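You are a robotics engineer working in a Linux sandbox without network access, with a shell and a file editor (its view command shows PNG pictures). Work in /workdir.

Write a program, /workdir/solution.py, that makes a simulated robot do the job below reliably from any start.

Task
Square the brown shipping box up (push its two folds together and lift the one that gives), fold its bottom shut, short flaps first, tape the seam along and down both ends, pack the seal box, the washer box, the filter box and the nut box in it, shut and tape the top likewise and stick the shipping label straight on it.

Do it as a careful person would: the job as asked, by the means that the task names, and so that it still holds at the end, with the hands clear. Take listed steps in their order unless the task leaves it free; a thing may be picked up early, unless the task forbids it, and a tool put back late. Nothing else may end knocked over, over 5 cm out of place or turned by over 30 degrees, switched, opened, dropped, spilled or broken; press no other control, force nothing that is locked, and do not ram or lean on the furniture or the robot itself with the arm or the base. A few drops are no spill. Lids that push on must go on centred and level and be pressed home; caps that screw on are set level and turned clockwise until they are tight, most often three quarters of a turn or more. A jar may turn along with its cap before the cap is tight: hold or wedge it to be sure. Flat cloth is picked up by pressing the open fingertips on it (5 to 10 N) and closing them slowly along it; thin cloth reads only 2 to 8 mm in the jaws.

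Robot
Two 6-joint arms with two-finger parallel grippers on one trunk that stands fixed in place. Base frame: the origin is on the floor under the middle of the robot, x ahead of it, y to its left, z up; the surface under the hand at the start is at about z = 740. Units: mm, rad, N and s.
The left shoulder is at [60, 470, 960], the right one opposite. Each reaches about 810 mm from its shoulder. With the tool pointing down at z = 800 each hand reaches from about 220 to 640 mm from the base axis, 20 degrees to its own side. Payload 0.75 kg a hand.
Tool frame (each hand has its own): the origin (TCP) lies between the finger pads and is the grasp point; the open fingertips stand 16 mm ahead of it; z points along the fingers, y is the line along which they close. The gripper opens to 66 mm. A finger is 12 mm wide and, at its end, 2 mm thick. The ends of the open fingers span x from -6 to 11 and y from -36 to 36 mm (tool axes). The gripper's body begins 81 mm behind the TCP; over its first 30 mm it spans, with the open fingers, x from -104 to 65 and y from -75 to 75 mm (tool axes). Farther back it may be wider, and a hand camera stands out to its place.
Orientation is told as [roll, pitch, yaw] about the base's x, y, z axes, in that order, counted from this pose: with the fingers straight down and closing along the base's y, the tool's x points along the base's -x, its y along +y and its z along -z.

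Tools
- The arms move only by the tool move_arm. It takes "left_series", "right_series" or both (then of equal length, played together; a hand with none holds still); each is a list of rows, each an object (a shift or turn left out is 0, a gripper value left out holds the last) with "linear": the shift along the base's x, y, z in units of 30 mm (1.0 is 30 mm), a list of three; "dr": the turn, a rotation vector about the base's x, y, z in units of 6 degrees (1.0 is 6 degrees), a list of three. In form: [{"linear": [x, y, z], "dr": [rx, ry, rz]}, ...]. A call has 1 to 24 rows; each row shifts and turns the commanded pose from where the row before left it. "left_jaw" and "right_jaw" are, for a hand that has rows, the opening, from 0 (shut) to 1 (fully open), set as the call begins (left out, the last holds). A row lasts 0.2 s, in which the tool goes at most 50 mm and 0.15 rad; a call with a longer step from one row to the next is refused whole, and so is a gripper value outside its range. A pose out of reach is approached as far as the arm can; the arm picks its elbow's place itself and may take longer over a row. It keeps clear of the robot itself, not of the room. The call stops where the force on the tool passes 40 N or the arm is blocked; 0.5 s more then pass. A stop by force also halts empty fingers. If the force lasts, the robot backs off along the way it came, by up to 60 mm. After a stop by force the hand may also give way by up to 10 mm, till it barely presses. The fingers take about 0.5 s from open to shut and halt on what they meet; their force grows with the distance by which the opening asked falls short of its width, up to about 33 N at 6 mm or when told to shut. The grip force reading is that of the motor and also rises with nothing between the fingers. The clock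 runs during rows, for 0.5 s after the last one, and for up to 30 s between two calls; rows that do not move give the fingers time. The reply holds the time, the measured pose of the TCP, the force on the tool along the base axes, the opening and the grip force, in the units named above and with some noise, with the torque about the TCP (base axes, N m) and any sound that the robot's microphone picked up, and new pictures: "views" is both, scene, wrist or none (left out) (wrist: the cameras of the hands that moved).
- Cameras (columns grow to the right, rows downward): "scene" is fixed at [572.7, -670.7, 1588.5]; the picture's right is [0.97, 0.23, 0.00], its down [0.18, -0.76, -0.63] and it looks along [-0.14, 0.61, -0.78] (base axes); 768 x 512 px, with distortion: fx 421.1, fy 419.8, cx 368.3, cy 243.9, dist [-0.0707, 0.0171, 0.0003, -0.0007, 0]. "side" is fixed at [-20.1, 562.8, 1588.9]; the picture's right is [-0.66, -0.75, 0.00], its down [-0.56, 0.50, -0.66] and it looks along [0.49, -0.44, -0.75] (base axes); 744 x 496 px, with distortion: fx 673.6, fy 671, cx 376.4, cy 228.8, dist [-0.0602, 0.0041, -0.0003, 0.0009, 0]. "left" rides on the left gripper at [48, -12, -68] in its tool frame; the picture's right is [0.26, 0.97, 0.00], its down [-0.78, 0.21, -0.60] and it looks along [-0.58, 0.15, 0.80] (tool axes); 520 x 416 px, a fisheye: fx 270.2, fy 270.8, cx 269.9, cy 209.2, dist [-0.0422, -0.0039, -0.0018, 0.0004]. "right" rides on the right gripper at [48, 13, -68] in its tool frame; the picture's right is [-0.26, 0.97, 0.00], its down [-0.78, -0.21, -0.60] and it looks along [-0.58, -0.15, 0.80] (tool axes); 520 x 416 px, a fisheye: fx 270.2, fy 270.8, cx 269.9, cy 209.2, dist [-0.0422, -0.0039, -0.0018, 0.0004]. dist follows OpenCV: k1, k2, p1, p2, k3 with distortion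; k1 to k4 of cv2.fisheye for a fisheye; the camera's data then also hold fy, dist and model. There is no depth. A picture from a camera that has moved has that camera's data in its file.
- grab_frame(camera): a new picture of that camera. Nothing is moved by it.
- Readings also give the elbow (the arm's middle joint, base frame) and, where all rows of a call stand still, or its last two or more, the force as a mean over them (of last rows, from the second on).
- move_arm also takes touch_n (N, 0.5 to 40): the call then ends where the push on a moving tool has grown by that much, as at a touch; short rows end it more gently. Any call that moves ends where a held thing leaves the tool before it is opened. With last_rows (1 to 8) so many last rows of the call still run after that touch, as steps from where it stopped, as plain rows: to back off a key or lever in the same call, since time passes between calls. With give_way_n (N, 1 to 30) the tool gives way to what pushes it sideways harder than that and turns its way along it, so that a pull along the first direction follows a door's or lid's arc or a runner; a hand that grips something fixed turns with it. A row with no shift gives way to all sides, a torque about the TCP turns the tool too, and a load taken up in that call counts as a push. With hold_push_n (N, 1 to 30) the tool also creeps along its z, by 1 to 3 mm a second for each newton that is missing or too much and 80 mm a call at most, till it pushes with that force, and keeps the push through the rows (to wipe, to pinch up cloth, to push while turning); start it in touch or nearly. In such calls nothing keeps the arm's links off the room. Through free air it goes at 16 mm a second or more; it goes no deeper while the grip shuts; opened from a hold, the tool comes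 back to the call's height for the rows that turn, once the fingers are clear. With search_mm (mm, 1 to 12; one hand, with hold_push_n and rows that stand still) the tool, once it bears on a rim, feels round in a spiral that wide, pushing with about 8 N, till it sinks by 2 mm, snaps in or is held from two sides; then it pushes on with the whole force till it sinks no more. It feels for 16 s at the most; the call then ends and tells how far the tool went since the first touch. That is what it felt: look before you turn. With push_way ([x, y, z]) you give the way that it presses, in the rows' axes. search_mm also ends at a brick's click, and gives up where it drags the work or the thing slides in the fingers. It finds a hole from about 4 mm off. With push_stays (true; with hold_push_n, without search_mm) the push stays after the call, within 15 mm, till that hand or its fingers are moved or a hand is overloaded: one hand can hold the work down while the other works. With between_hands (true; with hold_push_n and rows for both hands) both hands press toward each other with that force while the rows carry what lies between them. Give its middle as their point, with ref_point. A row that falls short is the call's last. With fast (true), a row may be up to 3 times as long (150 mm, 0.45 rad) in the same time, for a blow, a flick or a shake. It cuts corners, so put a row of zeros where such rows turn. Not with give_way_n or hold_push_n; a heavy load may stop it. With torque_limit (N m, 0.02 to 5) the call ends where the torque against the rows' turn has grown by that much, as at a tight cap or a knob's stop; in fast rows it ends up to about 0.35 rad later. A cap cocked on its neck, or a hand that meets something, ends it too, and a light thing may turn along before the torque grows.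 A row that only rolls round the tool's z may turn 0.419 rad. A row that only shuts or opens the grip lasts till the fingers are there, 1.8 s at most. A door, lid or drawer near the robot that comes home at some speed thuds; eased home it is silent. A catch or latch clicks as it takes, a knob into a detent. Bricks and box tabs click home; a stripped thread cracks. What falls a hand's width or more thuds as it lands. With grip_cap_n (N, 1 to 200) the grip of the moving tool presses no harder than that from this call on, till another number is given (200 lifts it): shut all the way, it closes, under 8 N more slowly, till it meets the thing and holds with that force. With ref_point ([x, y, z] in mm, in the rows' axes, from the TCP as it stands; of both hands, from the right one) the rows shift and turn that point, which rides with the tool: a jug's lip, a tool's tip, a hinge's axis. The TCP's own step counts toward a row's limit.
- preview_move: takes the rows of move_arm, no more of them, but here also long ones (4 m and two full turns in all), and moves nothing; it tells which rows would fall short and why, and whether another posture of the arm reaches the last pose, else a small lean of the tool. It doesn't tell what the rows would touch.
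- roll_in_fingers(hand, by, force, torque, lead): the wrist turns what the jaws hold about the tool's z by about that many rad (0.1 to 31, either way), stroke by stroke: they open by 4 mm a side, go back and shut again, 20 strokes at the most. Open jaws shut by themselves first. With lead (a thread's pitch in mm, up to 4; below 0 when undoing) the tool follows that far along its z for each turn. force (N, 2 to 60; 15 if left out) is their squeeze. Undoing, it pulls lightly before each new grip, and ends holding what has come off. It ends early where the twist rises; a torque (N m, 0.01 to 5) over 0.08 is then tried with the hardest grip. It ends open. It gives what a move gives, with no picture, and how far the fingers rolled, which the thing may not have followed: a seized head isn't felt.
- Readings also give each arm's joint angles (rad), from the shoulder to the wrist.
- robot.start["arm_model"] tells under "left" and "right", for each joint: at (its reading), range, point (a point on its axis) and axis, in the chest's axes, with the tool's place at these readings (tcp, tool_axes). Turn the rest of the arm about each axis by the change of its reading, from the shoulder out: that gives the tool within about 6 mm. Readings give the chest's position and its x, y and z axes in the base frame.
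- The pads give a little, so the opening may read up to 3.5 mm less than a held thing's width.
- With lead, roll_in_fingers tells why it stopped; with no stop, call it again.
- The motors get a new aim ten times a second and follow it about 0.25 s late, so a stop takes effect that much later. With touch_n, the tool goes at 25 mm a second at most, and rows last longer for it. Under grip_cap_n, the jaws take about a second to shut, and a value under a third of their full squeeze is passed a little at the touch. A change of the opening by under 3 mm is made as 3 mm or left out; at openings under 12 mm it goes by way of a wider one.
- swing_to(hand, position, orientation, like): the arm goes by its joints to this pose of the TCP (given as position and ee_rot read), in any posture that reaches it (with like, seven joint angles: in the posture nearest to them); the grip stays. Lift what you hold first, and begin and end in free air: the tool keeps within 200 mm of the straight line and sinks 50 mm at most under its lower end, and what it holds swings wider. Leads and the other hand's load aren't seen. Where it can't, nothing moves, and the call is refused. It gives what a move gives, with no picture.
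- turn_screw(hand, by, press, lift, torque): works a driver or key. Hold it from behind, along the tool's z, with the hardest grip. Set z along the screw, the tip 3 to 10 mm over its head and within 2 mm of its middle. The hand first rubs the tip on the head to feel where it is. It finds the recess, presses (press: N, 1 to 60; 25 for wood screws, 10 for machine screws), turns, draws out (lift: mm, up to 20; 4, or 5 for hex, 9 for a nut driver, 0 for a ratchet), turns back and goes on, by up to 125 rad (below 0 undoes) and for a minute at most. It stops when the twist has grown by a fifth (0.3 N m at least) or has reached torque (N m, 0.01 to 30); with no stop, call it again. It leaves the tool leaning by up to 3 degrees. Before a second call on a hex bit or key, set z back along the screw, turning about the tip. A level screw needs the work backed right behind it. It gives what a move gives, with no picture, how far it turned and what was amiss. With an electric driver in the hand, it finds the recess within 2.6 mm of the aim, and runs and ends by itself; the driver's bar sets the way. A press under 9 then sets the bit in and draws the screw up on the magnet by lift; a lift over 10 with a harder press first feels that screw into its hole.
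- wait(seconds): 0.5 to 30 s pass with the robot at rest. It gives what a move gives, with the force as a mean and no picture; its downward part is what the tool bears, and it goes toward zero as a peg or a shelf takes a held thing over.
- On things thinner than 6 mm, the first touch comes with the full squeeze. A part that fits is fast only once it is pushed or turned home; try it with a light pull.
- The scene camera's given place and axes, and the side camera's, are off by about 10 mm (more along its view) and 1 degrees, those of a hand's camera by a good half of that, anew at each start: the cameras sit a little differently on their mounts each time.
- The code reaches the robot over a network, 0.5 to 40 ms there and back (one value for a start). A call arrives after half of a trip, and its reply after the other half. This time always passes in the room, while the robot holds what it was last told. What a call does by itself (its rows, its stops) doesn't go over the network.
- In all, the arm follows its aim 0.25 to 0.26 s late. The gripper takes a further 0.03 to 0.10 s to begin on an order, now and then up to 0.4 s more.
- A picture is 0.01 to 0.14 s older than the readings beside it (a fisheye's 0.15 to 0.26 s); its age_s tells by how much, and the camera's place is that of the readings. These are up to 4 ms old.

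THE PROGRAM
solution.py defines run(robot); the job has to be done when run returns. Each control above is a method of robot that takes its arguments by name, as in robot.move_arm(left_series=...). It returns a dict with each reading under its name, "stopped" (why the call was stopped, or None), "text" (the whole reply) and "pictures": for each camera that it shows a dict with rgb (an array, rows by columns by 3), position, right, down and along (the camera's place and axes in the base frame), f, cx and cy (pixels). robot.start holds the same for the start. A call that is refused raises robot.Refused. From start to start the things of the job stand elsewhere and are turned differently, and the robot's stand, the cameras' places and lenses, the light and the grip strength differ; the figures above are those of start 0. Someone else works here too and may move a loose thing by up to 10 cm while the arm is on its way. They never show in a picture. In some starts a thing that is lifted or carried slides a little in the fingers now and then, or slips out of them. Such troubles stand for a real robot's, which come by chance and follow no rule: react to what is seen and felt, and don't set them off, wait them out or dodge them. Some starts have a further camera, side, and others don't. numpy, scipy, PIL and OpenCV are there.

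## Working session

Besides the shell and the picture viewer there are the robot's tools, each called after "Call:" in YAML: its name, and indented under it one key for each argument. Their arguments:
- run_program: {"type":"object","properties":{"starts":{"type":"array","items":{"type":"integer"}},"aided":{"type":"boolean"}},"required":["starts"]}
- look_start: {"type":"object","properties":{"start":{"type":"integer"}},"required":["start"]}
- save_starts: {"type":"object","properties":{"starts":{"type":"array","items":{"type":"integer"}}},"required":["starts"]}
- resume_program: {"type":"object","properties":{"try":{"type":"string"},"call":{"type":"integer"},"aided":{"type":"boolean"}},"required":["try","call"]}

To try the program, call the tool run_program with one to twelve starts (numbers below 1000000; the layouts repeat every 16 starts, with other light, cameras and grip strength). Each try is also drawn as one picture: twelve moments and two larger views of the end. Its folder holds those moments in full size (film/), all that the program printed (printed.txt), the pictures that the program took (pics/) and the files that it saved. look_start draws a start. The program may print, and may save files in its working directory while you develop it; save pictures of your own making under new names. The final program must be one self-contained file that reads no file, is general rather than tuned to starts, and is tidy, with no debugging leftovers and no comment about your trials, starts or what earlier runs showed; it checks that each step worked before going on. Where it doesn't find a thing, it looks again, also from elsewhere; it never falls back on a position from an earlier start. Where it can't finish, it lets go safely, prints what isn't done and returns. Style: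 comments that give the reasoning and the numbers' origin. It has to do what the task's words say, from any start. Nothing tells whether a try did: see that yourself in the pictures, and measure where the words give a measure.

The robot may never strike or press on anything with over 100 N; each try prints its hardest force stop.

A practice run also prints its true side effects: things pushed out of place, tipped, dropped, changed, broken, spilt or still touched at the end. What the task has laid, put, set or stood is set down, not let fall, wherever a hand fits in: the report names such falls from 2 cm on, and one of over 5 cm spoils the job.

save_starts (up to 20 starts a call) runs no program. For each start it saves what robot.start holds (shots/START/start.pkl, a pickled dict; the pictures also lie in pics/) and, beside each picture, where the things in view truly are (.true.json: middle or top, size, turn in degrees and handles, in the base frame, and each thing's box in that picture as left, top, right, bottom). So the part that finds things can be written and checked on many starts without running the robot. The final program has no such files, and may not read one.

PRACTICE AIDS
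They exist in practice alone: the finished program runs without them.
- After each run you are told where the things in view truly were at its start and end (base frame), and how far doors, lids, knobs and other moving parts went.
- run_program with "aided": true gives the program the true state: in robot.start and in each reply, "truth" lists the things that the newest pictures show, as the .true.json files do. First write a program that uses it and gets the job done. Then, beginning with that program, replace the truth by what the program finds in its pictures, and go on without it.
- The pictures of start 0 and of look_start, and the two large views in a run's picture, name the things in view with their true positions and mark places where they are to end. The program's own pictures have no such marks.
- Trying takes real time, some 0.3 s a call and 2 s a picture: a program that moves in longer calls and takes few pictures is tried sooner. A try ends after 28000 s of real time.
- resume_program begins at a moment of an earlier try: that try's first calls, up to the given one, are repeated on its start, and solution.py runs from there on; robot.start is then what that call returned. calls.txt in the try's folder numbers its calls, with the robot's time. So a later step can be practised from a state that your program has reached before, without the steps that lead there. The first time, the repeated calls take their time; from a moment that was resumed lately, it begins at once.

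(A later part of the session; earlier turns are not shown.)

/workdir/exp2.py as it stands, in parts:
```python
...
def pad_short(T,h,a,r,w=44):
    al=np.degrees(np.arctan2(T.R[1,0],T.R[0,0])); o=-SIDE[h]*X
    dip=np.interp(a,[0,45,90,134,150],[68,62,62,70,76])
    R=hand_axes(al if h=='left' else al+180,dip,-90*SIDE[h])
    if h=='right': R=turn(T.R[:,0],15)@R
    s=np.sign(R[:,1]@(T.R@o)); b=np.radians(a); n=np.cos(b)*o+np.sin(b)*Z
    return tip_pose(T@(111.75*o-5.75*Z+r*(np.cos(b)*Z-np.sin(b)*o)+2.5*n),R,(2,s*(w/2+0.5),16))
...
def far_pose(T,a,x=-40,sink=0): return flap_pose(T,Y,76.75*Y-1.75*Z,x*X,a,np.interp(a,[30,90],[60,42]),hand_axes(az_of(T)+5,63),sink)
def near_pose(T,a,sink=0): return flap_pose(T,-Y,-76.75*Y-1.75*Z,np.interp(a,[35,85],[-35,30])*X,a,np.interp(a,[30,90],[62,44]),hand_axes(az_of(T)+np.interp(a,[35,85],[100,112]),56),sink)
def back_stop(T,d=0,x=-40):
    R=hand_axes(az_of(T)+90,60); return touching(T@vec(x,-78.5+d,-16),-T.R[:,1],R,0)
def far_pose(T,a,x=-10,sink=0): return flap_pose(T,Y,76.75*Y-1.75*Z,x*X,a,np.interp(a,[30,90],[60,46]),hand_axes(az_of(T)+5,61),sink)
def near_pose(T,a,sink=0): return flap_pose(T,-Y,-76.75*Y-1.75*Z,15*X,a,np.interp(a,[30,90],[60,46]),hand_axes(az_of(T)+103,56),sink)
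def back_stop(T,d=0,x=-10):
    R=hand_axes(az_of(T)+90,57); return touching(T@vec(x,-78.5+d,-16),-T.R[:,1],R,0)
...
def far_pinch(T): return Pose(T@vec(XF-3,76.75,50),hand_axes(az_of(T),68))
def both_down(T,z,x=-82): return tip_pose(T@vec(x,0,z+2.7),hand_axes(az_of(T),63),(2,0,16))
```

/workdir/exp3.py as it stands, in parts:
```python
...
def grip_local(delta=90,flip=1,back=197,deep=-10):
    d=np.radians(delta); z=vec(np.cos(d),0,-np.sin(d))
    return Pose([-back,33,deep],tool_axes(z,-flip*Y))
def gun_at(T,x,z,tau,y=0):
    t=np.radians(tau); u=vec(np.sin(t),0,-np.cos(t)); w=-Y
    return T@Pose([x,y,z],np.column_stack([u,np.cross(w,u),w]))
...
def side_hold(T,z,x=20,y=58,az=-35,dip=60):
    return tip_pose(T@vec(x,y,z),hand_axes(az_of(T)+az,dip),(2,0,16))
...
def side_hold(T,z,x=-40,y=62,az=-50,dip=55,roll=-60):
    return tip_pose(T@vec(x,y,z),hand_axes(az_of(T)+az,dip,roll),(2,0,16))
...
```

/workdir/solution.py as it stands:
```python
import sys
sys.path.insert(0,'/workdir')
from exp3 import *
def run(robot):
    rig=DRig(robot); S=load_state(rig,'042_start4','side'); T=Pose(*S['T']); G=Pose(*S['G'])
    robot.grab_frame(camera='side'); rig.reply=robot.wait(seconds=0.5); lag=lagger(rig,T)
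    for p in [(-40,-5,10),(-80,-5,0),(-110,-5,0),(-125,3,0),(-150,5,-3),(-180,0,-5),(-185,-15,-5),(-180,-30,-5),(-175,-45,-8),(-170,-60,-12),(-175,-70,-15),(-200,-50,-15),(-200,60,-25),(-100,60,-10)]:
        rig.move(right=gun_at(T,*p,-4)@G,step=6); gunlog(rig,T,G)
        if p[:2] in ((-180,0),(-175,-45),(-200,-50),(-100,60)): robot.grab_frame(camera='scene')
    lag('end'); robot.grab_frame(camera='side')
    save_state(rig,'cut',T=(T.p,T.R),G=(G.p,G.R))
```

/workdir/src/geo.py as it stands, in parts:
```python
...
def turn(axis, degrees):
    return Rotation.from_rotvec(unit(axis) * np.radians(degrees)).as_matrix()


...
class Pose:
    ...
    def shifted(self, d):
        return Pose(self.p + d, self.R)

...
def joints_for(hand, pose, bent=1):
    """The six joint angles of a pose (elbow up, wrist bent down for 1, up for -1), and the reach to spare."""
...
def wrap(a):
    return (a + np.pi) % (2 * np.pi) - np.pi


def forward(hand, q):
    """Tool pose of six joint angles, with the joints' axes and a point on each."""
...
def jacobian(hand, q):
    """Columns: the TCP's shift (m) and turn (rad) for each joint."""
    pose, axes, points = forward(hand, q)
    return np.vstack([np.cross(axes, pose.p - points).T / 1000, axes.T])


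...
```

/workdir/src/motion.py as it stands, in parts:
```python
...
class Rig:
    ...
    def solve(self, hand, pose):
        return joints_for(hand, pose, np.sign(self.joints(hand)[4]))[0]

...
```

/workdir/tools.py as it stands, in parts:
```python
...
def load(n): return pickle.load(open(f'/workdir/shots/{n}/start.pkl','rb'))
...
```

View /workdir/tmp/v.png

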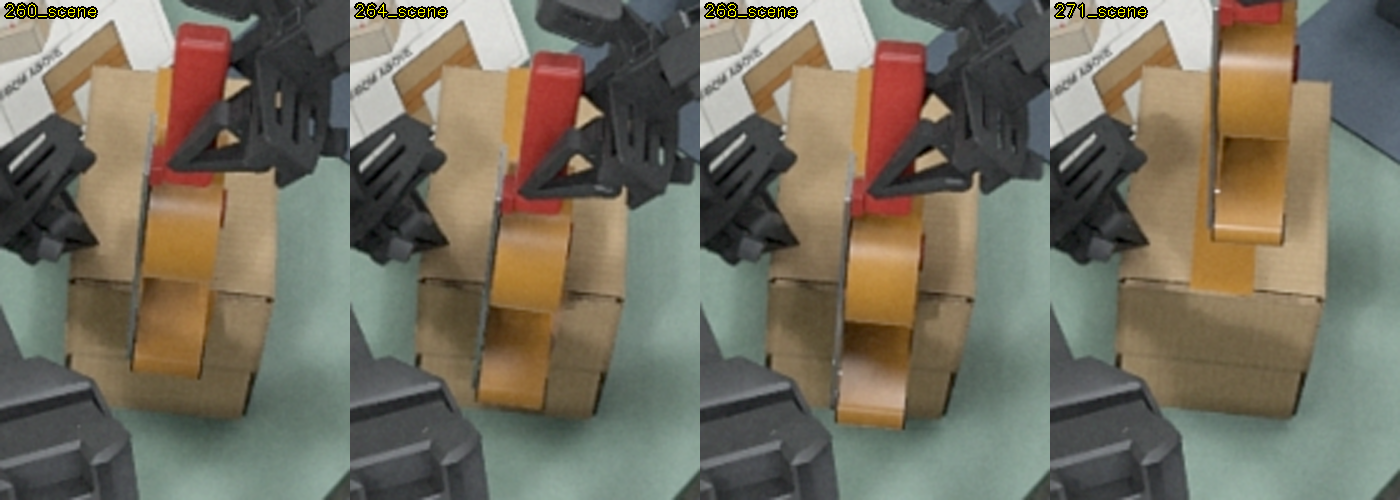

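```bash
cd /workdir; cat > tmp/a.py <<'EOF'
from exp3 import *
def sp(h,ps): 
    Q=[joints_for(h,p) for p in ps]; return min(b for a,b in Q), min(a[4] for a,b in Q)
S=[(160,-55,0),(125,-55,0),(85,-55,0),(95,-10,5),(100,0,12),(80,-5,18),(0,-5,25),(-80,-5,35),(-113,-5,45),(-120,-10,55),(-100,-30,55),(-100,-60,55),(-150,-50,40)]
for spot in ((420,-20),(400,-25),(385,-25),(400,-60),(430,-80)):
 for yaw in (-45,-40,-35,-30):
  row=[]
  for zt in (919.75,845.5):
    T=Pose([*spot,zt],turn(Z,yaw))
    A=range(-15,151,15)
    r={'sL':sp('left',[pad_short(T,'left',a,47) for a in A]),'sR':sp('right',[pad_short(T,'right',a,47) for a in A]),
       'fp':sp('left',[far_pinch(T),far_pinch(T).shifted(50*Z)]+[far_pose(T,a) for a in (-18,30,90)]+[both_down(T,z) for z in (70,-24)]+[side_hold(T,0,-75,60,-60,48,-90)]),
       'nr':sp('right',[near_pose(T,a) for a in (-18,30,90)]+[back_stop(T)])}
    for dl in (28,40,50): r['g%d'%dl]=sp('right',[gun_at(T,*p)@grip_local(dl,1,194,-3) for p in S])
    row.append(' '.join('%s %3.0f/%.1f'%(k,*v) for k,v in r.items()))
  print(spot,yaw,row[0],'||',row[1])
EOF
./py tmp/a.py
```

```text
(420, -20) -45 sL  96/0.8 sR  35/1.1 fp  46/0.7 nr 151/0.5 g28 -92/1.2 g40 -52/0.8 g50 -18/0.5 || sL 110/0.6 sR  56/0.9 fp  74/0.5 nr 169/0.3 g28 -76/0.9 g40 -36/0.6 g50  -3/0.3
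(420, -20) -40 sL  94/0.8 sR  19/1.2 fp  51/0.7 nr 153/0.5 g28 -62/1.2 g40 -21/0.9 g50  13/0.6 || sL 108/0.6 sR  40/1.0 fp  80/0.5 nr 171/0.2 g28 -45/1.0 g40  -4/0.6 g50  29/0.4
(420, -20) -35 sL  91/0.8 sR   3/1.2 fp  56/0.7 nr 154/0.4 g28 -31/1.3 g40  10/0.9 g50  45/0.6 || sL 105/0.7 sR  23/1.1 fp  85/0.6 nr 172/0.2 g28 -13/1.0 g40  28/0.7 g50  62/0.4
(420, -20) -30 sL  87/0.9 sR -13/1.3 fp  59/0.8 nr 153/0.5 g28 -13/1.3 g40  24/0.9 g50  53/0.6 || sL 100/0.7 sR   7/1.1 fp  88/0.6 nr 171/0.3 g28  16/1.0 g40  52/0.7 g50  79/0.4
(400, -25) -45 sL 103/0.8 sR  53/1.0 fp  55/0.7 nr 165/0.5 g28 -87/1.1 g40 -47/0.8 g50 -13/0.5 || sL 117/0.6 sR  75/0.9 fp  84/0.5 nr 184/0.3 g28 -71/0.9 g40 -31/0.6 g50   2/0.3
(400, -25) -40 sL 100/0.8 sR  37/1.1 fp  60/0.7 nr 168/0.4 g28 -58/1.2 g40 -17/0.8 g50  17/0.6 || sL 114/0.6 sR  59/0.9 fp  89/0.5 nr 187/0.2 g28 -40/0.9 g40  -0/0.6 g50  33/0.4
(400, -25) -35 sL  97/0.8 sR  21/1.2 fp  64/0.7 nr 169/0.4 g28 -27/1.2 g40  14/0.9 g50  48/0.6 || sL 111/0.7 sR  43/1.0 fp  93/0.6 nr 188/0.2 g28  -9/1.0 g40  32/0.7 g50  65/0.4
(400, -25) -30 sL  92/0.9 sR   6/1.2 fp  67/0.7 nr 168/0.4 g28   4/1.3 g40  42/0.9 g50  71/0.6 || sL 106/0.7 sR  26/1.0 fp  97/0.6 nr 187/0.2 g28  23/1.0 g40  64/0.7 g50  98/0.4
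(385, -25) -45 sL 111/0.8 sR  65/1.0 fp  64/0.7 nr 172/0.5 g28 -88/1.1 g40 -48/0.8 g50 -14/0.5 || sL 125/0.6 sR  88/0.8 fp  93/0.5 nr 192/0.3 g28 -71/0.9 g40 -32/0.5 g50   1/0.3
(385, -25) -40 sL 108/0.8 sR  49/1.1 fp  68/0.7 nr 175/0.4 g28 -58/1.2 g40 -18/0.8 g50  16/0.5 || sL 122/0.6 sR  71/0.9 fp  98/0.5 nr 195/0.2 g28 -41/0.9 g40  -1/0.6 g50  32/0.3
(385, -25) -35 sL 104/0.8 sR  33/1.1 fp  72/0.7 nr 177/0.4 g28 -28/1.2 g40  13/0.9 g50  47/0.6 || sL 118/0.6 sR  55/0.9 fp 102/0.6 nr 196/0.2 g28 -10/1.0 g40  30/0.6 g50  64/0.4
(385, -25) -30 sL  99/0.9 sR  18/1.2 fp  75/0.7 nr 177/0.4 g28   3/1.2 g40  44/0.9 g50  78/0.6 || sL 113/0.7 sR  39/1.0 fp 105/0.6 nr 196/0.2 g28  22/1.0 g40  62/0.7 g50  96/0.4
(400, -60) -45 sL  74/0.8 sR  70/1.0 fp  31/0.7 nr 191/0.4 g28 -54/1.1 g40 -14/0.8 g50  21/0.5 || sL  87/0.7 sR  93/0.8 fp  58/0.5 nr 212/0.2 g28 -36/0.9 g40   3/0.5 g50  37/0.3
(400, -60) -40 sL  71/0.9 sR  54/1.1 fp  35/0.8 nr 193/0.4 g28 -24/1.1 g40  16/0.8 g50  51/0.6 || sL  84/0.7 sR  76/0.9 fp  63/0.6 nr 214/0.2 g28  -6/0.9 g40  34/0.6 g50  68/0.4
(400, -60) -35 sL  67/0.9 sR  38/1.1 fp  39/0.8 nr 193/0.4 g28   6/1.2 g40  47/0.9 g50  82/0.6 || sL  80/0.7 sR  60/0.9 fp  67/0.6 nr 215/0.2 g28  25/0.9 g40  66/0.6 g50 100/0.4
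(400, -60) -30 sL  62/1.0 sR  23/1.2 fp  42/0.7 nr 192/0.4 g28  19/1.2 g40  56/0.9 g50  84/0.6 || sL  75/0.8 sR  44/1.0 fp  70/0.6 nr 214/0.2 g28  50/0.9 g40  85/0.6 g50 112/0.3
(430, -80) -45 sL  42/0.9 sR  53/1.1 fp  -1/0.8 nr 188/0.4 g28 -35/1.1 g40   6/0.8 g50  40/0.5 || sL  55/0.7 sR  76/0.9 fp  25/0.6 nr 209/0.2 g28 -17/0.9 g40  23/0.6 g50  57/0.3
(430, -80) -40 sL  40/1.0 sR  38/1.1 fp   4/0.8 nr 189/0.4 g28  -5/1.2 g40  36/0.9 g50  71/0.6 || sL  52/0.8 sR  59/0.9 fp  30/0.6 nr 210/0.2 g28  14/0.9 g40  55/0.6 g50  89/0.4
(430, -80) -35 sL  36/1.0 sR  22/1.2 fp   8/0.9 nr 188/0.4 g28  19/1.2 g40  56/0.9 g50  85/0.6 || sL  48/0.8 sR  43/1.0 fp  35/0.7 nr 209/0.2 g28  46/1.0 g40  86/0.6 g50 113/0.4
(430, -80) -30 sL  32/1.0 sR   7/1.2 fp  11/0.8 nr 186/0.5 g28   3/1.2 g40  38/0.8 g50  66/0.6 || sL  44/0.9 sR  27/1.1 fp  38/0.6 nr 207/0.3 g28  33/0.9 g40  67/0.6 g50  92/0.4
```

```bash
cd /workdir; for r in 021 024 029; do echo "#### $r"; cat runs/${r}_start4/solution.py; ./last >/dev/null; done; for r in 021 024 029; do echo "#### $r"; cat runs/${r}_start4/log.txt | cut -c1-170 | tail -32; done; cat runs/036_start4/calls.txt | awk 'NR%10==0' | head -20
```

```text
#### 021
import sys
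sys.path.insert(0,'/workdir')
from dev import *
def run(robot):
    rig=Rig(robot)
    def frame():
        b=things(rig.reply)['brown shipping box']; return Pose([b['centre'][0],b['centre'][1],0],turn(Z,b['yaw']+90)), b['yaw']+90
    R0=tool_axes(heading(-50,62),heading(40)); l0=vec(3,0,16)
    rig.travel(left=tip_pose([400,-15,800],R0,l0))
    rig.move(left=tip_pose([400,-15,715],R0,l0),step=6,touch_n=8)
    rig.move(left=rig.aim['left'].shifted(-4*Z),step=4)
    rig.move(left=rig.aim['left'].shifted(vec(52,-5,0)),step=8)
    rig.move(left=rig.aim['left'].shifted(60*Z)); rig.anchor('left')
    robot.grab_frame(camera='side'); rig.move(left=rig.aim['left'].shifted(10*Z)); rep(rig,'free',{'left':l0})
    F,a0=frame()
    RL,lL=spat(a0-15,49,1,0); lL=vec(2,-2,16); RR,lR=spat(a0+95,58,1)
    tl=lambda: rig.pose('left')@lL
    tr=lambda: rig.pose('right')@lR
    L={'left':lL}; Rr={'right':lR}; B={**L,**Rr}
    PL=lambda *p: tip_pose(F@vec(*p),RL,lL)
    PR=lambda *p: tip_pose(F@vec(*p),RR,lR)
    rig.travel(left=PL(-138,-10,850),right=PR(-70,-272,850),jaws={'left':0})
    rig.reach(left=PL(-138,-10,765),right=PR(-70,-272,765))
    rig.move(left=PL(-138,-10,715),step=4,touch_n=8); zl=tl()[2]; rep(rig,'touch',B)
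    rig.anchor('left')
    rig.move(right=PR(-70,-272,715),step=4,touch_n=8); zr=tr()[2]
    rig.anchor('right')
    rig.reach(left=PL(-138,-10,zl+12),right=PR(-70,-272,zr+12));
    for x in (-132,-125):
        rig.reach(left=PL(x,-10,zl+5),within=1.5,step=5); rep(rig,'fwd',L)
    rig.move(left=rig.aim['left'].shifted(vec(2,0,-11)),step=4); rep(rig,'press',L)
    F,a0=frame()
    for y in (-266,-257):
        rig.reach(right=PR(-70,y,zr+3),within=1.5,step=5); rep(rig,'in',Rr)
    def arc(th,closed=False):
        a=np.radians(th); r=np.interp(th,[0,30,80],[145,144,138]); x=np.interp(th,[10,60],[-70,-40])
        R,l=spat(a0+95,np.interp(th,[10,50],[58,47]),1)
        if closed: l=vec(2,-2,16); r=125
        return tip_pose(F@vec(x,-110-r*np.cos(a)-3*np.sin(a),zr+2+r*np.sin(a)-3*np.cos(a)*(th>90)),R,l)
    def go(a,b,c=False): rig.move(right=[arc(t,c) for t in np.linspace(a,b,int(abs(a-b)/8)+2)[1:]],step=12); rep(rig,'to %d'%b,Rr)
    go(0,30); go(30,60); go(60,90)
    robot.grab_frame(camera='side')
    save_state(rig,'up',zl=zl,zr=zr,F=(F.p,F.R),a0=a0)
    go(90,110)
    rig.reply=robot.wait(seconds=25)
    rig.move(right=arc(90)); rig.move(right=rig.aim['right'].shifted(vec(0,-110,30)),step=12); rep(rig,'out',Rr)
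    rig.move(right=arc(35,True).shifted(vec(0,-40,30)),jaws={'right':0}); rig.move(right=arc(35,True))
    go(35,130,True); go(130,40,True)
    go(40,130,True); rig.reply=robot.wait(seconds=20); go(130,40,True)
    robot.grab_frame(camera='side');robot.grab_frame(camera='scene')
    save_state(rig,zl=zl,zr=zr,F=(F.p,F.R),a0=a0)
#### 024
import sys
sys.path.insert(0,'/workdir')
from exp2 import *
def run(robot):
    rig=Rig(robot)
    B=true_box(rig)
    G=pinch_local(25,25,25,-1); G.p[0]-=153.5/2*np.cos(np.radians(B.shear))
    boxes=standup_boxes(B)
    rig.travel(left=(B@G@Pose([0,0,-70])).shifted(20*Z),jaws={'left':66})
    rig.reach(left=B@G@Pose([0,0,-60])); rig.reach(left=B@G,step=15); st(rig,'near',['left'])
    robot.grab_frame(camera='left')
    rig.move(jaws={'left':0},rest=4); st(rig,'grip',['left']); true_box(rig)
    rig.move(left=boxes[1]@G,step=10); st(rig,'lift',['left']); true_box(rig)
    rig.move(left=[b@G for b in boxes[2:6]],step=20); st(rig,'half',['left']); true_box(rig)
    rig.move(left=[b@G for b in boxes[6:-1]],step=20); st(rig,'up',['left']); true_box(rig)
    save_state(rig,'held')
    rig.move(left=boxes[-1]@G,step=8,rest=2); st(rig,'down',['left']); true_box(rig)
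    rig.move(jaws={'left':50},rest=3)
    rig.move(left=rig.aim['left']@Pose([0,0,-70]),step=20); st(rig,'off',['left'])
    B=true_box(rig)
    save_state(rig,'stood')
#### 029
import sys
sys.path.insert(0,'/workdir')
from exp2 import *
def run(robot):
    rig=Rig(robot); load_state(rig,'024_start4','stood')
    B=true_box(rig); T=true_top(B)
    at=lambda a:{h:pad_short(T,h,a,47) for h in HANDS}
    def lag(tag): P(tag,' '.join('%s e%s F%s'%(h[0],f1(T.R.T@(rig.pose(h).p-rig.aim[h].p)),f0(T.R.T@rig.force(h))) for h in HANDS)); extra(rig); true_box(rig,False)
    def arc(a,b,step=8):
        A=np.linspace(a,b,int(abs(a-b)/12)+2)[1:]; rig.move(**{h:[at(x)[h] for x in A] for h in HANDS},step=step); lag(b)
    rig.move(left=rig.aim['left'].shifted(vec(-20,30,25)),right=rig.aim['right'].shifted(vec(0,-30,140)),jaws={'left':44,'right':44})
    rig.travel(**{h:p.shifted(70*Z) for h,p in at(-18).items()})
    rig.reach(**at(-18)); lag('start')
    arc(-18,45); arc(45,90); arc(90,135); arc(135,150); arc(150,160)
    robot.grab_frame(camera='side')
    rig.reply=robot.wait(seconds=10); lag('held')
    arc(160,70,15)
    arc(70,160,15); rig.reply=robot.wait(seconds=30); rig.reply=robot.wait(seconds=30); lag('held')
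    arc(160,70,15)
    rig.move(**{h:rig.aim[h].shifted(60*Z) for h in HANDS}); st(rig,'out')
    rig.reply=robot.wait(seconds=20)
    B=true_box(rig)
    save_state(rig,'short')
#### 021
      [459.0, 42.0, 742.0] -96.0 0 bw=178 lw=2
touch L [319.1 45.3 739.0] F[-0 0 -0] R [358.5 -221.3 764.6] F[-2 -1 0]
   >> stopped in row 9 (left hand): the force on the tool changed by as much as was asked; the commanded pose now lies on the row's line, as far along as the tool got
      [459.0, 42.0, 742.0] -96.0 0 bw=178 lw=2
fwd L [326.6 45.5 743.5] F[-0 -0 2]
      [462.0, 41.0, 742.0] -97.0 0 bw=178 lw=2
fwd L [334.0 44.8 743.9] F[-3 3 4]
      [466.0, 40.0, 742.0] -98.0 0 bw=178 lw=2
press L [337.1 40.4 741.9] F[-5 8 14]
      [469.0, 37.0, 742.0] -97.0 0 bw=178 lw=2
in R [366.7 -217.9 745.6] F[1 0 -3]
      [470.0, 37.0, 742.0] -97.0 0 bw=178 lw=2
in R [367.7 -211.0 744.9] F[-5 -5 3]
      [470.0, 37.0, 742.0] -97.0 0 bw=178 lw=2
to 30 R [382.7 -191.8 810.4] F[-2 -3 -6]
      [474.0, 43.0, 742.0] -95.0 0 bw=152 lw=28
to 60 R [406.3 -140.5 860.8] F[-8 -6 -0]
      [478.0, 52.0, 742.0] -91.0 0 fb=-1 bw=125 lw=55
to 90 R [418.5 -70.9 874.7] F[-7 -8 1]
      [478.0, 52.0, 742.0] -91.0 0 fb=-1 bw=94 lw=86
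to 110 R [425.3 -23.8 867.6] F[-8 -9 1]
      [478.0, 52.0, 742.0] -91.0 0 bw=73 lw=107
out R [417.3 -177.3 908.6] F[8 5 -2]
      [478.0, 52.0, 742.0] -91.0 0 bw=122 lw=58
to 130 R [426.9 -13.4 815.6] F[-9 -10 3]
      [478.0, 52.0, 742.0] -91.0 0 bw=51 lw=129
to 40 R [391.7 -184.4 801.3] F[6 5 -3]
      [478.0, 52.0, 742.0] -91.0 0 bw=110 lw=70
to 130 R [425.6 -13.1 815.7] F[-8 -8 4]
      [478.0, 52.0, 742.0] -91.0 0 bb=-1 bw=51 lw=129
to 40 R [390.2 -186.1 801.5] F[7 4 -4]
      [479.0, 52.0, 742.0] -91.0 0 bb=-1 bw=95 lw=85
#### 024
   truebox [472.2 46.0 818.2] L [0.03, 1.0, -0.0] az 88.4 H [1.0, -0.03, 0.0] n 9 res 0.5 sh 84 bb=-1 rb=1
near l t124 [370 66 897] e [0.0 0.0 0.0] 0.0 F [1 -5 -6] w65.8 q5 1.27
grip l t126 [370 67 896] e [0.5 1.2 -0.5] 0.1 F [1 -5 -1] w2.4 q5 1.27
   truebox [471.8 47.0 822.3] L [0.03, 1.0, -0.01] az 88.4 H [1.0, -0.03, -0.01] n 9 res 0.5 sh 83 bb=1 rb=1
lift l t128 [372 69 903] e [1.6 4.1 -4.1] 0.6 F [3 -5 -8] w2.4 q5 1.25
   truebox [473.0 51.1 828.4] L [0.01, 1.0, -0.01] az 89.5 H [1.0, -0.01, -0.02] n 9 res 0.8 sh 83 bb=1 rb=1
half l t131 [406 11 1013] e [1.1 -0.3 -5.2] 1.4 F [-4 9 -2] w2.4 q5 0.84
   truebox [438.5 2.5 890.3] L [-0.28, 0.96, 0.01] az 106.4 H [0.72, 0.22, -0.66] n 9 res 0.6 sh 84 rb=1
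up l t135 [475 37 973] e [0.7 0.7 -8.0] 2.7 F [1 -2 2] w2.4 q5 1.13
   truebox [425.0 -19.9 872.6] L [-0.58, 0.81, 0.03] az 125.7 H [0.0, 0.04, -1.0] n 10 res 0.7 sh 84 bb=-2 rb=1
down l t137 [476 36 965] e [1.4 -0.8 -3.8] 2.0 F [7 -5 8] w2.4 q5 1.09
   truebox [425.1 -21.5 867.6] L [-0.58, 0.81, 0.01] az 125.4 H [-0.01, 0.01, -1.0] n 10 res 0.6 sh 82 rb=1
off l t142 [458 60 1024] e [0.5 -1.2 -8.7] 2.9 F [-0 -0 -4] w50.0 q5 1.23
   truebox [425.5 -21.6 866.1] L [-0.58, 0.82, -0.0] az 125.4 H [-0.0, -0.0, -1.0] n 9 res 0.8 sh 82 rb=1
#### 029
   truebox [425.5 -21.6 866.1] L [-0.58, 0.82, -0.0] az 125.4 H [-0.0, -0.0, -1.0] n 9 res 0.8 sh 82 rb=1
start l e[0.0 0.0 0.0] F[11 -0 1] r e[0.0 0.0 0.0] F[-1 -5 0]
   truebox [425.5 -21.5 866.2] L [-0.58, 0.82, -0.0] az 125.4 H [-0.0, -0.0, -1.0] n 10 res 0.8 sh 82 rb=1
45 l e[-2.8 -2.5 4.6] F[-7 -0 8] r e[18.8 5.5 9.6] F[4 3 8]
   truebox [428.3 -22.3 866.1] L [-0.58, 0.82, -0.0] az 125.4 H [0.0, -0.0, -1.0] n 10 res 1.0 sh 82 fb=-3 lb=36 rb=22
90 l e[1.9 -0.8 15.5] F[-2 -1 12] r e[18.5 6.2 18.2] F[4 4 14]
   truebox [431.0 -24.5 866.1] L [-0.57, 0.82, 0.0] az 125.0 H [-0.0, -0.0, -1.0] n 10 res 0.8 sh 86 bb=-4 fb=-5 lb=71 rb=67
135 l e[1.7 -2.1 7.1] F[-4 -0 3] r e[1.7 2.0 15.0] F[-0 4 9]
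   truebox [424.8 -22.9 866.1] L [-0.57, 0.82, 0.0] az 124.6 H [-0.0, -0.0, -1.0] n 10 res 0.4 sh 89 bb=-1 fb=-9 lb=130 rb=125
150 l e[3.4 -2.3 8.7] F[-3 0 3] r e[-3.2 1.7 14.2] F[-1 5 10]
   truebox [423.1 -22.1 866.0] L [-0.57, 0.82, 0.0] az 124.6 H [-0.0, 0.0, -1.0] n 10 res 0.6 sh 90 bb=-1 fb=-10 lb=141 rb=140
160 l e[7.1 -2.2 13.4] F[23 -0 4] r e[-12.6 1.6 17.8] F[-5 8 14]
   truebox [421.5 -19.9 866.1] L [-0.57, 0.82, -0.0] az 124.7 H [-0.0, -0.0, -1.0] n 10 res 0.5 sh 92 bb=-1 fb=-10 lb=141 rb=140
held l e[6.5 -2.4 13.4] F[16 0 5] r e[-13.3 1.5 17.8] F[-5 7 12]
   truebox [421.0 -19.3 866.1] L [-0.57, 0.82, 0.0] az 124.7 H [0.0, 0.0, -1.0] n 10 res 0.6 sh 92 bb=-1 fb=-10 lb=141 rb=140
70 l e[-1.8 -2.1 -2.9] F[6 -0 -1] r e[4.6 0.9 2.5] F[-0 -1 -5]
   truebox [419.1 -24.3 866.3] L [-0.54, 0.84, -0.0] az 122.4 H [-0.0, -0.0, -1.0] n 10 res 0.7 sh 91 bb=-1 fb=-2 lb=85 rb=84
160 l e[4.7 -0.8 13.1] F[22 1 3] r e[-16.4 1.5 18.3] F[-6 9 12]
   truebox [416.4 -19.2 866.0] L [-0.54, 0.84, 0.0] az 122.6 H [-0.0, -0.0, -1.0] n 10 res 0.6 sh 91 bb=-1 fb=-3 lb=140 rb=139
held l e[1.8 -2.6 13.7] F[10 -0 3] r e[-19.0 -0.1 18.2] F[-6 2 10]
   truebox [414.0 -18.2 866.0] L [-0.54, 0.84, -0.0] az 122.5 H [-0.0, -0.0, -1.0] n 10 res 0.6 sh 92 bb=-1 fb=-3 lb=140 rb=139
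70 l e[-2.5 -2.2 -5.4] F[1 0 -4] r e[3.1 1.7 2.8] F[0 -0 -5]
   truebox [415.5 -23.4 866.3] L [-0.52, 0.85, -0.0] az 121.5 H [-0.0, -0.0, -1.0] n 10 res 0.7 sh 90 bb=-1 fb=-1 lb=85 rb=84
out l t239 [393 24 1013] e [-1.3 -0.8 -2.9] 0.4 F [0 1 -5] w44.0 q5 0.99
out r t239 [461 -71 1020] e [6.9 -0.9 4.6] 0.4 F [-1 -1 -4] w44.5 q5 1.36
   truebox [415.5 -23.4 866.3] L [-0.52, 0.85, -0.0] az 121.5 H [-0.0, -0.0, -1.0] n 10 res 0.7 sh 90 bb=-1 fb=-1 lb=85 rb=84
10 14.7 s move_arm
20 25.5 s move_arm
30 38.1 s move_arm
40 87.1 s move_arm
50 119.5 s move_arm
60 126.8 s wait
70 134.8 s grab_frame
80 141.9 s grab_frame
90 158.0 s move_arm
100 238.8 s move_arm
110 269.3 s move_arm
120 283.5 s move_arm
130 293.1 s move_arm
140 305.0 s grab_frame
150 313.1 s grab_frame
160 342.8 s grab_frame
```

```bash
cd /workdir; cat > tmp/a.py <<'EOF'
from exp3 import *
import glob
D={h:[] for h in HANDS}
for f in sorted(glob.glob('runs/*/moves.pkl')):
    fh=open(f,'rb')
    while True:
        try: h,ap,aR,lead,p,R,q,F,M,r=pickle.load(fh)
        except EOFError: break
        if r: continue
        b=np.sign(q[4]); qa=joints_for(h,Pose(ap,aR),b)[0]+PLAY*lead; qm=joints_for(h,Pose(p,R),b)[0]
        tau=jacobian(h,qm).T@np.r_[F,M]
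        D[h].append(np.r_[wrap(qa-qm),tau,wrap(qm-q)])
for h in HANDS:
    A=np.array(D[h]); print(h,len(A),'q model err',np.round(np.abs(A[:,12:]).max(0),3))
    for j in range(6):
        e,t=A[:,j],-A[:,6+j]; k=np.polyfit(e,t,1); print(j,'k %.1f off %.2f res %.3f  range e %.3f..%.3f'%(k[0],k[1],np.std(t-np.polyval(k,e)),e.min(),e.max()))
import matplotlib
EOF
./py tmp/a.py 2>&1 | tail -20
```

```text
left 104 q model err [0. 0. 0. 0. 0. 0.]
0 k 80.3 off -0.07 res 0.547  range e -0.015..0.083
1 k 83.1 off 1.04 res 2.189  range e -0.060..0.057
2 k 32.5 off 1.16 res 3.029  range e -0.029..0.119
3 k 18.6 off 0.19 res 0.388  range e -0.043..0.033
4 k 16.3 off 0.77 res 1.872  range e -0.097..0.023
5 k 2.1 off 0.02 res 0.070  range e -0.049..0.026
right 202 q model err [0. 0. 0. 0. 0. 0.]
0 k 57.1 off 0.19 res 0.767  range e -0.035..0.039
1 k 85.3 off -0.29 res 2.329  range e -0.069..0.069
2 k 57.6 off -1.23 res 2.920  range e -0.025..0.100
3 k 4.9 off 0.04 res 0.446  range e -0.223..0.095
4 k -3.4 off -0.38 res 1.850  range e -0.077..0.058
5 k 0.7 off 0.03 res 0.143  range e -0.072..0.205
Traceback (most recent call last):
  File "/workdir/tmp/a.py", line 17, in <module>
    import matplotlib
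ModuleNotFoundError: No module named 'matplotlib'
```

```bash
cd /workdir; cat > tmp/a.py <<'EOF'
from exp3 import *
import glob
np.set_printoptions(precision=2,suppress=True)
rows={h:[] for h in HANDS}
for f in sorted(glob.glob('runs/*/moves.pkl')):
    fh=open(f,'rb')
    while True:
        try: h,ap,aR,lead,p,R,q,F,M,r=pickle.load(fh)
        except EOFError: break
        if r: continue
        b=np.sign(q[4]); qa=joints_for(h,Pose(ap,aR),b)[0]+PLAY*lead; qm=joints_for(h,Pose(p,R),b)[0]
        gun=h=='right' and f.split('/')[1]>='036'
        rows[h].append((jacobian(h,qm),wrap(qa-qm),F,np.array(M),gun,lead))
for h in HANDS:
  for gun in (False,True):
    Rr=[r for r in rows[h] if r[4]==gun]
    if not Rr: continue
    A=np.vstack([-(np.linalg.inv(J.T)*dq)[:3] for J,dq,F,M,g,l in Rr]); b=np.concatenate([r[2] for r in Rr])
    A=np.c_[A,np.tile(np.eye(3),(len(Rr),1))]
    k=np.linalg.lstsq(A,b,rcond=None)[0]; print(h,gun,len(Rr),'F:K',k,'res',np.std(b-A@k),np.std(b))
    A=np.vstack([-(np.linalg.inv(J.T)*dq)[3:] for J,dq,F,M,g,l in Rr]); b=np.concatenate([r[3] for r in Rr])
    A=np.c_[A,np.tile(np.eye(3),(len(Rr),1))]
    k=np.linalg.lstsq(A,b,rcond=None)[0]; print('    M:K',k,'res',np.std(b-A@k),np.std(b))
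EOF
./py tmp/a.py 2>&1 | tail -20
```

```text
left False 104 F:K [ 74.89  48.13  14.22   3.08 -73.41 -38.17   1.76  -2.26   2.48] res 5.737965628564449 7.02855345509334
    M:K [ 4.1  -2.24  1.03  0.23 -0.42  1.97  0.04 -0.02 -0.01] res 0.11652427609532151 0.12413642772118394
right False 63 F:K [ 37.    88.94  31.56 -43.7  -80.95   6.25  -1.48  -1.02   0.84] res 4.662100726187057 5.961575544099229
    M:K [ 0.04 -2.96 -0.43 -0.23  2.07  0.28 -0.01  0.02 -0.02] res 0.0763402206283633 0.0811807478470213
right True 139 F:K [ 33.57  34.07  -2.19  -3.   -19.75   2.32  -0.12  -0.76  -0.99] res 6.325913051401883 6.616488924514753
    M:K [-15.34  -0.95   0.34   0.79  -0.68  -0.61  -0.07   0.04   0.05] res 0.15797616221881022 0.17610662756550555
```

```bash
cd /workdir; cat > tmp/a.py <<'EOF'
from exp3 import *
import glob
np.set_printoptions(precision=3,suppress=True)
G=grip_local(40,1,196,-3); roller=G.inv().p; com=G.inv()@vec(-110,58,0)
def Jat(h,q,local):
    pose,axes,pts=forward(h,q); return np.cross(axes,pose@local-pts).T/1000
for h,runs,loc in (('left',('030','031','032','033'),vec(2,0,16)),('right',('030','031','032','033'),vec(2,0,16)),('right',('040','041','043','044'),roller)):
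    E=[];Tq=[];FF=[]
    for f in sorted(glob.glob('runs/*/moves.pkl')):
        if f[5:8] not in runs: continue
        fh=open(f,'rb')
        while True:
            try: hh,ap,aR,lead,p,R,q,F,M,r=pickle.load(fh)
            except EOFError: break
            if r or hh!=h: continue
            b=np.sign(q[4]); qa=joints_for(h,Pose(ap,aR),b)[0]; qm=joints_for(h,Pose(p,R),b)[0]
            e=wrap(qm-qa); J=Jat(h,qm,loc); g=Jat(h,qm,com).T@vec(0,0,-3.7) if runs[0]=='040' else np.zeros(6)
            fe=np.linalg.solve(J[:,:3].T,80*e[:3]-g[:3]); E.append(e); Tq.append(J.T@fe+g); FF.append(np.r_[fe,F])
    E=np.array(E);Tq=np.array(Tq);FF=np.array(FF); print(h,runs,len(E))
    for j in (3,4,5):
        k=np.polyfit(Tq[:,j],E[:,j],1); print('  j',j,'K %.1f'%(1/k[0]),'off %.3f'%k[1],'res %.3f'%np.std(E[:,j]-np.polyval(k,Tq[:,j])),'sd %.3f'%E[:,j].std())
    print('  F slope',[np.round(np.polyfit(FF[:,i],FF[:,3+i],1),2) for i in range(3)])
EOF
./py tmp/a.py 2>&1 | tail -20
```

```text
left ('030', '031', '032', '033') 97
  j 3 K 47.5 off 0.000 res 0.014 sd 0.016
  j 4 K -141.2 off -0.004 res 0.009 sd 0.019
  j 5 K 3.3 off 0.001 res 0.008 sd 0.008
  F slope [array([-0.09,  4.17]), array([-0.1 , -0.92]), array([1.59, 1.72])]
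right ('030', '031', '032', '033') 58
  j 3 K -195.0 off 0.004 res 0.011 sd 0.011
  j 4 K -319.2 off 0.002 res 0.008 sd 0.009
  j 5 K 0.6 off -0.005 res 0.012 sd 0.013
  F slope [array([-0.12, -2.74]), array([-0.39, -2.08]), array([1.48, 0.35])]
right ('040', '041', '043', '044') 51
  j 3 K -280.9 off -0.035 res 0.015 sd 0.016
  j 4 K -254.1 off -0.005 res 0.007 sd 0.016
  j 5 K 598.8 off 0.001 res 0.018 sd 0.018
  F slope [array([-0.05, -0.08]), array([ 0.07, -2.48]), array([ 1.16, -4.35])]
```

```bash
cd /workdir; cat > tmp/a.py <<'EOF'
from exp3 import *
import glob
np.set_printoptions(precision=3,suppress=True,linewidth=200)
G=grip_local(40,1,196,-3); roller=G.inv().p; com=G.inv()@vec(-110,58,0)
T=Pose([430,-20,919.75],turn(Z,-56))
def Jat(h,q,local):
    pose,axes,pts=forward(h,q); return np.cross(axes,pose@local-pts).T/1000
for run in ('040','041'):
    fh=open(glob.glob('runs/%s*/moves.pkl'%run)[0],'rb')
    while True:
        try: h,ap,aR,lead,p,R,q,F,M,r=pickle.load(fh)
        except EOFError: break
        b=np.sign(q[4]); qa=joints_for(h,Pose(ap,aR),b)[0]; qm=joints_for(h,Pose(p,R),b)[0]
        J=Jat(h,qm,roller)
        print(f0((T.inv()@Pose(ap,aR)@G.inv()).p),'e',f0(1000*wrap(qm-qa-PLAY*lead)),'lead',f0(lead),'Jz',f0(1000*J[2]),'Jx',f0(1000*T.R[:,0]@J),'M',M)
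    print('g',Jat(h,qm,com).T@vec(0,0,-3.7))
EOF
./py tmp/a.py 2>&1 | tail -32
```

```text
[92 -6 30] e [6 29 -40 -14 14 7] lead [-1 -1 1 1 -1 -1] Jz [0 -560 -407 -45 -116 2] Jx [-557 2 58 -363 80 -130] M [0.04, 0.15, -0.13]
[92 -6 5] e [7 18 -39 -1 13 -13] lead [-1 -1 1 -1 -1 1] Jz [0 -560 -416 -45 -118 2] Jx [-557 6 64 -358 90 -130] M [0.04, 0.28, 0.07]
[92 -6 -5] e [7 7 -46 -5 13 -11] lead [-1 -1 1 -1 -1 1] Jz [0 -563 -423 -46 -123 2] Jx [-560 6 64 -356 94 -130] M [-0.08, 0.35, 0.05]
[92 -6 -12] e [7 -5 -45 -9 8 -10] lead [-1 -1 1 -1 -1 1] Jz [0 -565 -429 -48 -128 3] Jx [-562 6 65 -353 97 -130] M [-0.13, 0.41, 0.03]
[77 -6 -12] e [-7 -27 -17 -19 -12 -12] lead [1 1 -1 -1 1 1] Jz [0 -569 -430 -55 -128 2] Jx [-565 7 72 -350 108 -130] M [-0.14, 0.03, 0.11]
[62 -6 -12] e [-8 -29 -14 -21 -10 -14] lead [1 1 -1 -1 1 1] Jz [0 -569 -427 -60 -125 1] Jx [-564 8 81 -348 119 -130] M [-0.09, -0.02, 0.12]
[62 -6 -22] e [-5 -32 -37 -24 -13 -13] lead [1 -0 1 -1 -1 1] Jz [0 -574 -437 -60 -133 3] Jx [-569 8 82 -344 125 -130] M [-0.29, 0.2, 0.06]
[47 -6 -22] e [-10 -40 -20 -31 -18 -17] lead [1 1 -1 -1 1 1] Jz [0 -577 -434 -67 -130 2] Jx [-571 8 89 -342 134 -130] M [-0.27, 0.02, 0.12]
[27 -7 -22] e [-11 -38 -23 -34 -15 -17] lead [1 1 -1 -1 1 1] Jz [0 -580 -430 -72 -126 2] Jx [-571 10 99 -339 145 -130] M [-0.17, -0.09, 0.09]
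[-3 -7 -22] e [-8 -35 -28 -36 -11 -19] lead [1 1 -1 -1 1 1] Jz [0 -587 -423 -79 -122 2] Jx [-571 11 114 -334 161 -130] M [-0.14, -0.09, 0.14]
g [0.    2.087 1.481 0.414 0.383 0.098]
[122 -4 -54] e [-2 10 7 -7 -9 9] lead [1 -1 -1 -1 1 1] Jz [0 -557 -425 42 -126 25] Jx [-557 0 1 -338 -2 -127] M [0.14, -0.04, 0.06]
[107 -5 -54] e [-18 5 7 -22 -1 3] lead [1 -1 -1 -1 1 1] Jz [0 -556 -425 31 -126 22] Jx [-555 2 8 -340 11 -128] M [-0.16, -0.35, 0.06]
[97 -5 -54] e [-27 -4 9 -26 -3 -6] lead [1 -0 -1 -1 1 1] Jz [0 -557 -426 26 -127 21] Jx [-556 3 13 -340 20 -128] M [-0.5, -0.2, 0.08]
[87 -5 -54] e [-32 -13 7 -37 0 -3] lead [1 1 -1 -1 1 1] Jz [0 -559 -427 20 -128 20] Jx [-557 5 20 -340 31 -128] M [-0.52, -0.46, 0.06]
[77 -5 -54] e [-39 -20 12 -43 -4 -7] lead [1 1 -1 -1 1 1] Jz [0 -560 -429 14 -129 19] Jx [-558 6 26 -339 40 -128] M [-0.88, -0.25, 0.08]
[77 -5 -44] e [-38 -10 8 -45 4 -4] lead [1 0 -1 -0 1 0] Jz [0 -558 -427 14 -126 19] Jx [-556 6 26 -345 39 -128] M [-0.6, -0.63, 0.11]
[77 -5 -34] e [-37 -8 2 -46 7 -3] lead [1 0 -1 0 1 -1] Jz [0 -560 -428 14 -127 19] Jx [-557 5 25 -350 38 -128] M [-0.96, -0.31, 0.01]
[87 -5 -19] e [-14 2 2 -43 0 9] lead [-1 -1 -1 1 1 -1] Jz [0 -560 -429 20 -129 21] Jx [-558 4 21 -355 30 -128] M [-0.51, -0.51, -0.06]
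[92 -5 -9] e [-11 -1 1 -35 -3 9] lead [-1 -0 -1 1 1 -1] Jz [0 -561 -429 24 -130 22] Jx [-558 2 18 -358 25 -128] M [-0.3, -0.37, -0.09]
[97 -5 -4] e [-5 -4 7 -30 -10 12] lead [-1 -0 -1 1 1 -1] Jz [0 -561 -429 28 -130 23] Jx [-559 2 16 -359 22 -128] M [-0.18, -0.3, -0.04]
[92 -5 -3] e [-13 -15 -9 -17 5 -3] lead [1 1 -1 -1 1 1] Jz [0 -562 -426 -12 -127 12] Jx [-559 4 40 -361 59 -129] M [-0.04, -0.15, 0.12]
[77 -5 -5] e [-30 -11 -13 -27 3 -23] lead [1 1 -1 -1 1 1] Jz [0 -562 -416 -59 -116 -2] Jx [-562 7 65 -355 96 -130] M [-0.49, -0.4, 0.15]
[46 -5 -5] e [-3 -18 -13 -18 -6 -17] lead [1 1 -1 -1 1 1] Jz [0 -566 -402 -97 -104 -10] Jx [-563 11 105 -339 145 -130] M [-0.04, -0.06, 0.13]
[16 -5 -6] e [-3 -18 -8 -19 -14 -23] lead [1 1 -1 -1 1 1] Jz [0 -566 -375 -133 -85 -22] Jx [-564 14 126 -320 168 -128] M [-0.06, -0.05, 0.08]
[-14 -5 -6] e [-2 -18 -7 -24 -9 -25] lead [1 1 -1 -1 1 1] Jz [0 -571 -361 -136 -82 -22] Jx [-563 16 130 -315 171 -128] M [-0.06, -0.03, 0.16]
g [0.    2.07  1.293 0.553 0.277 0.129]
```

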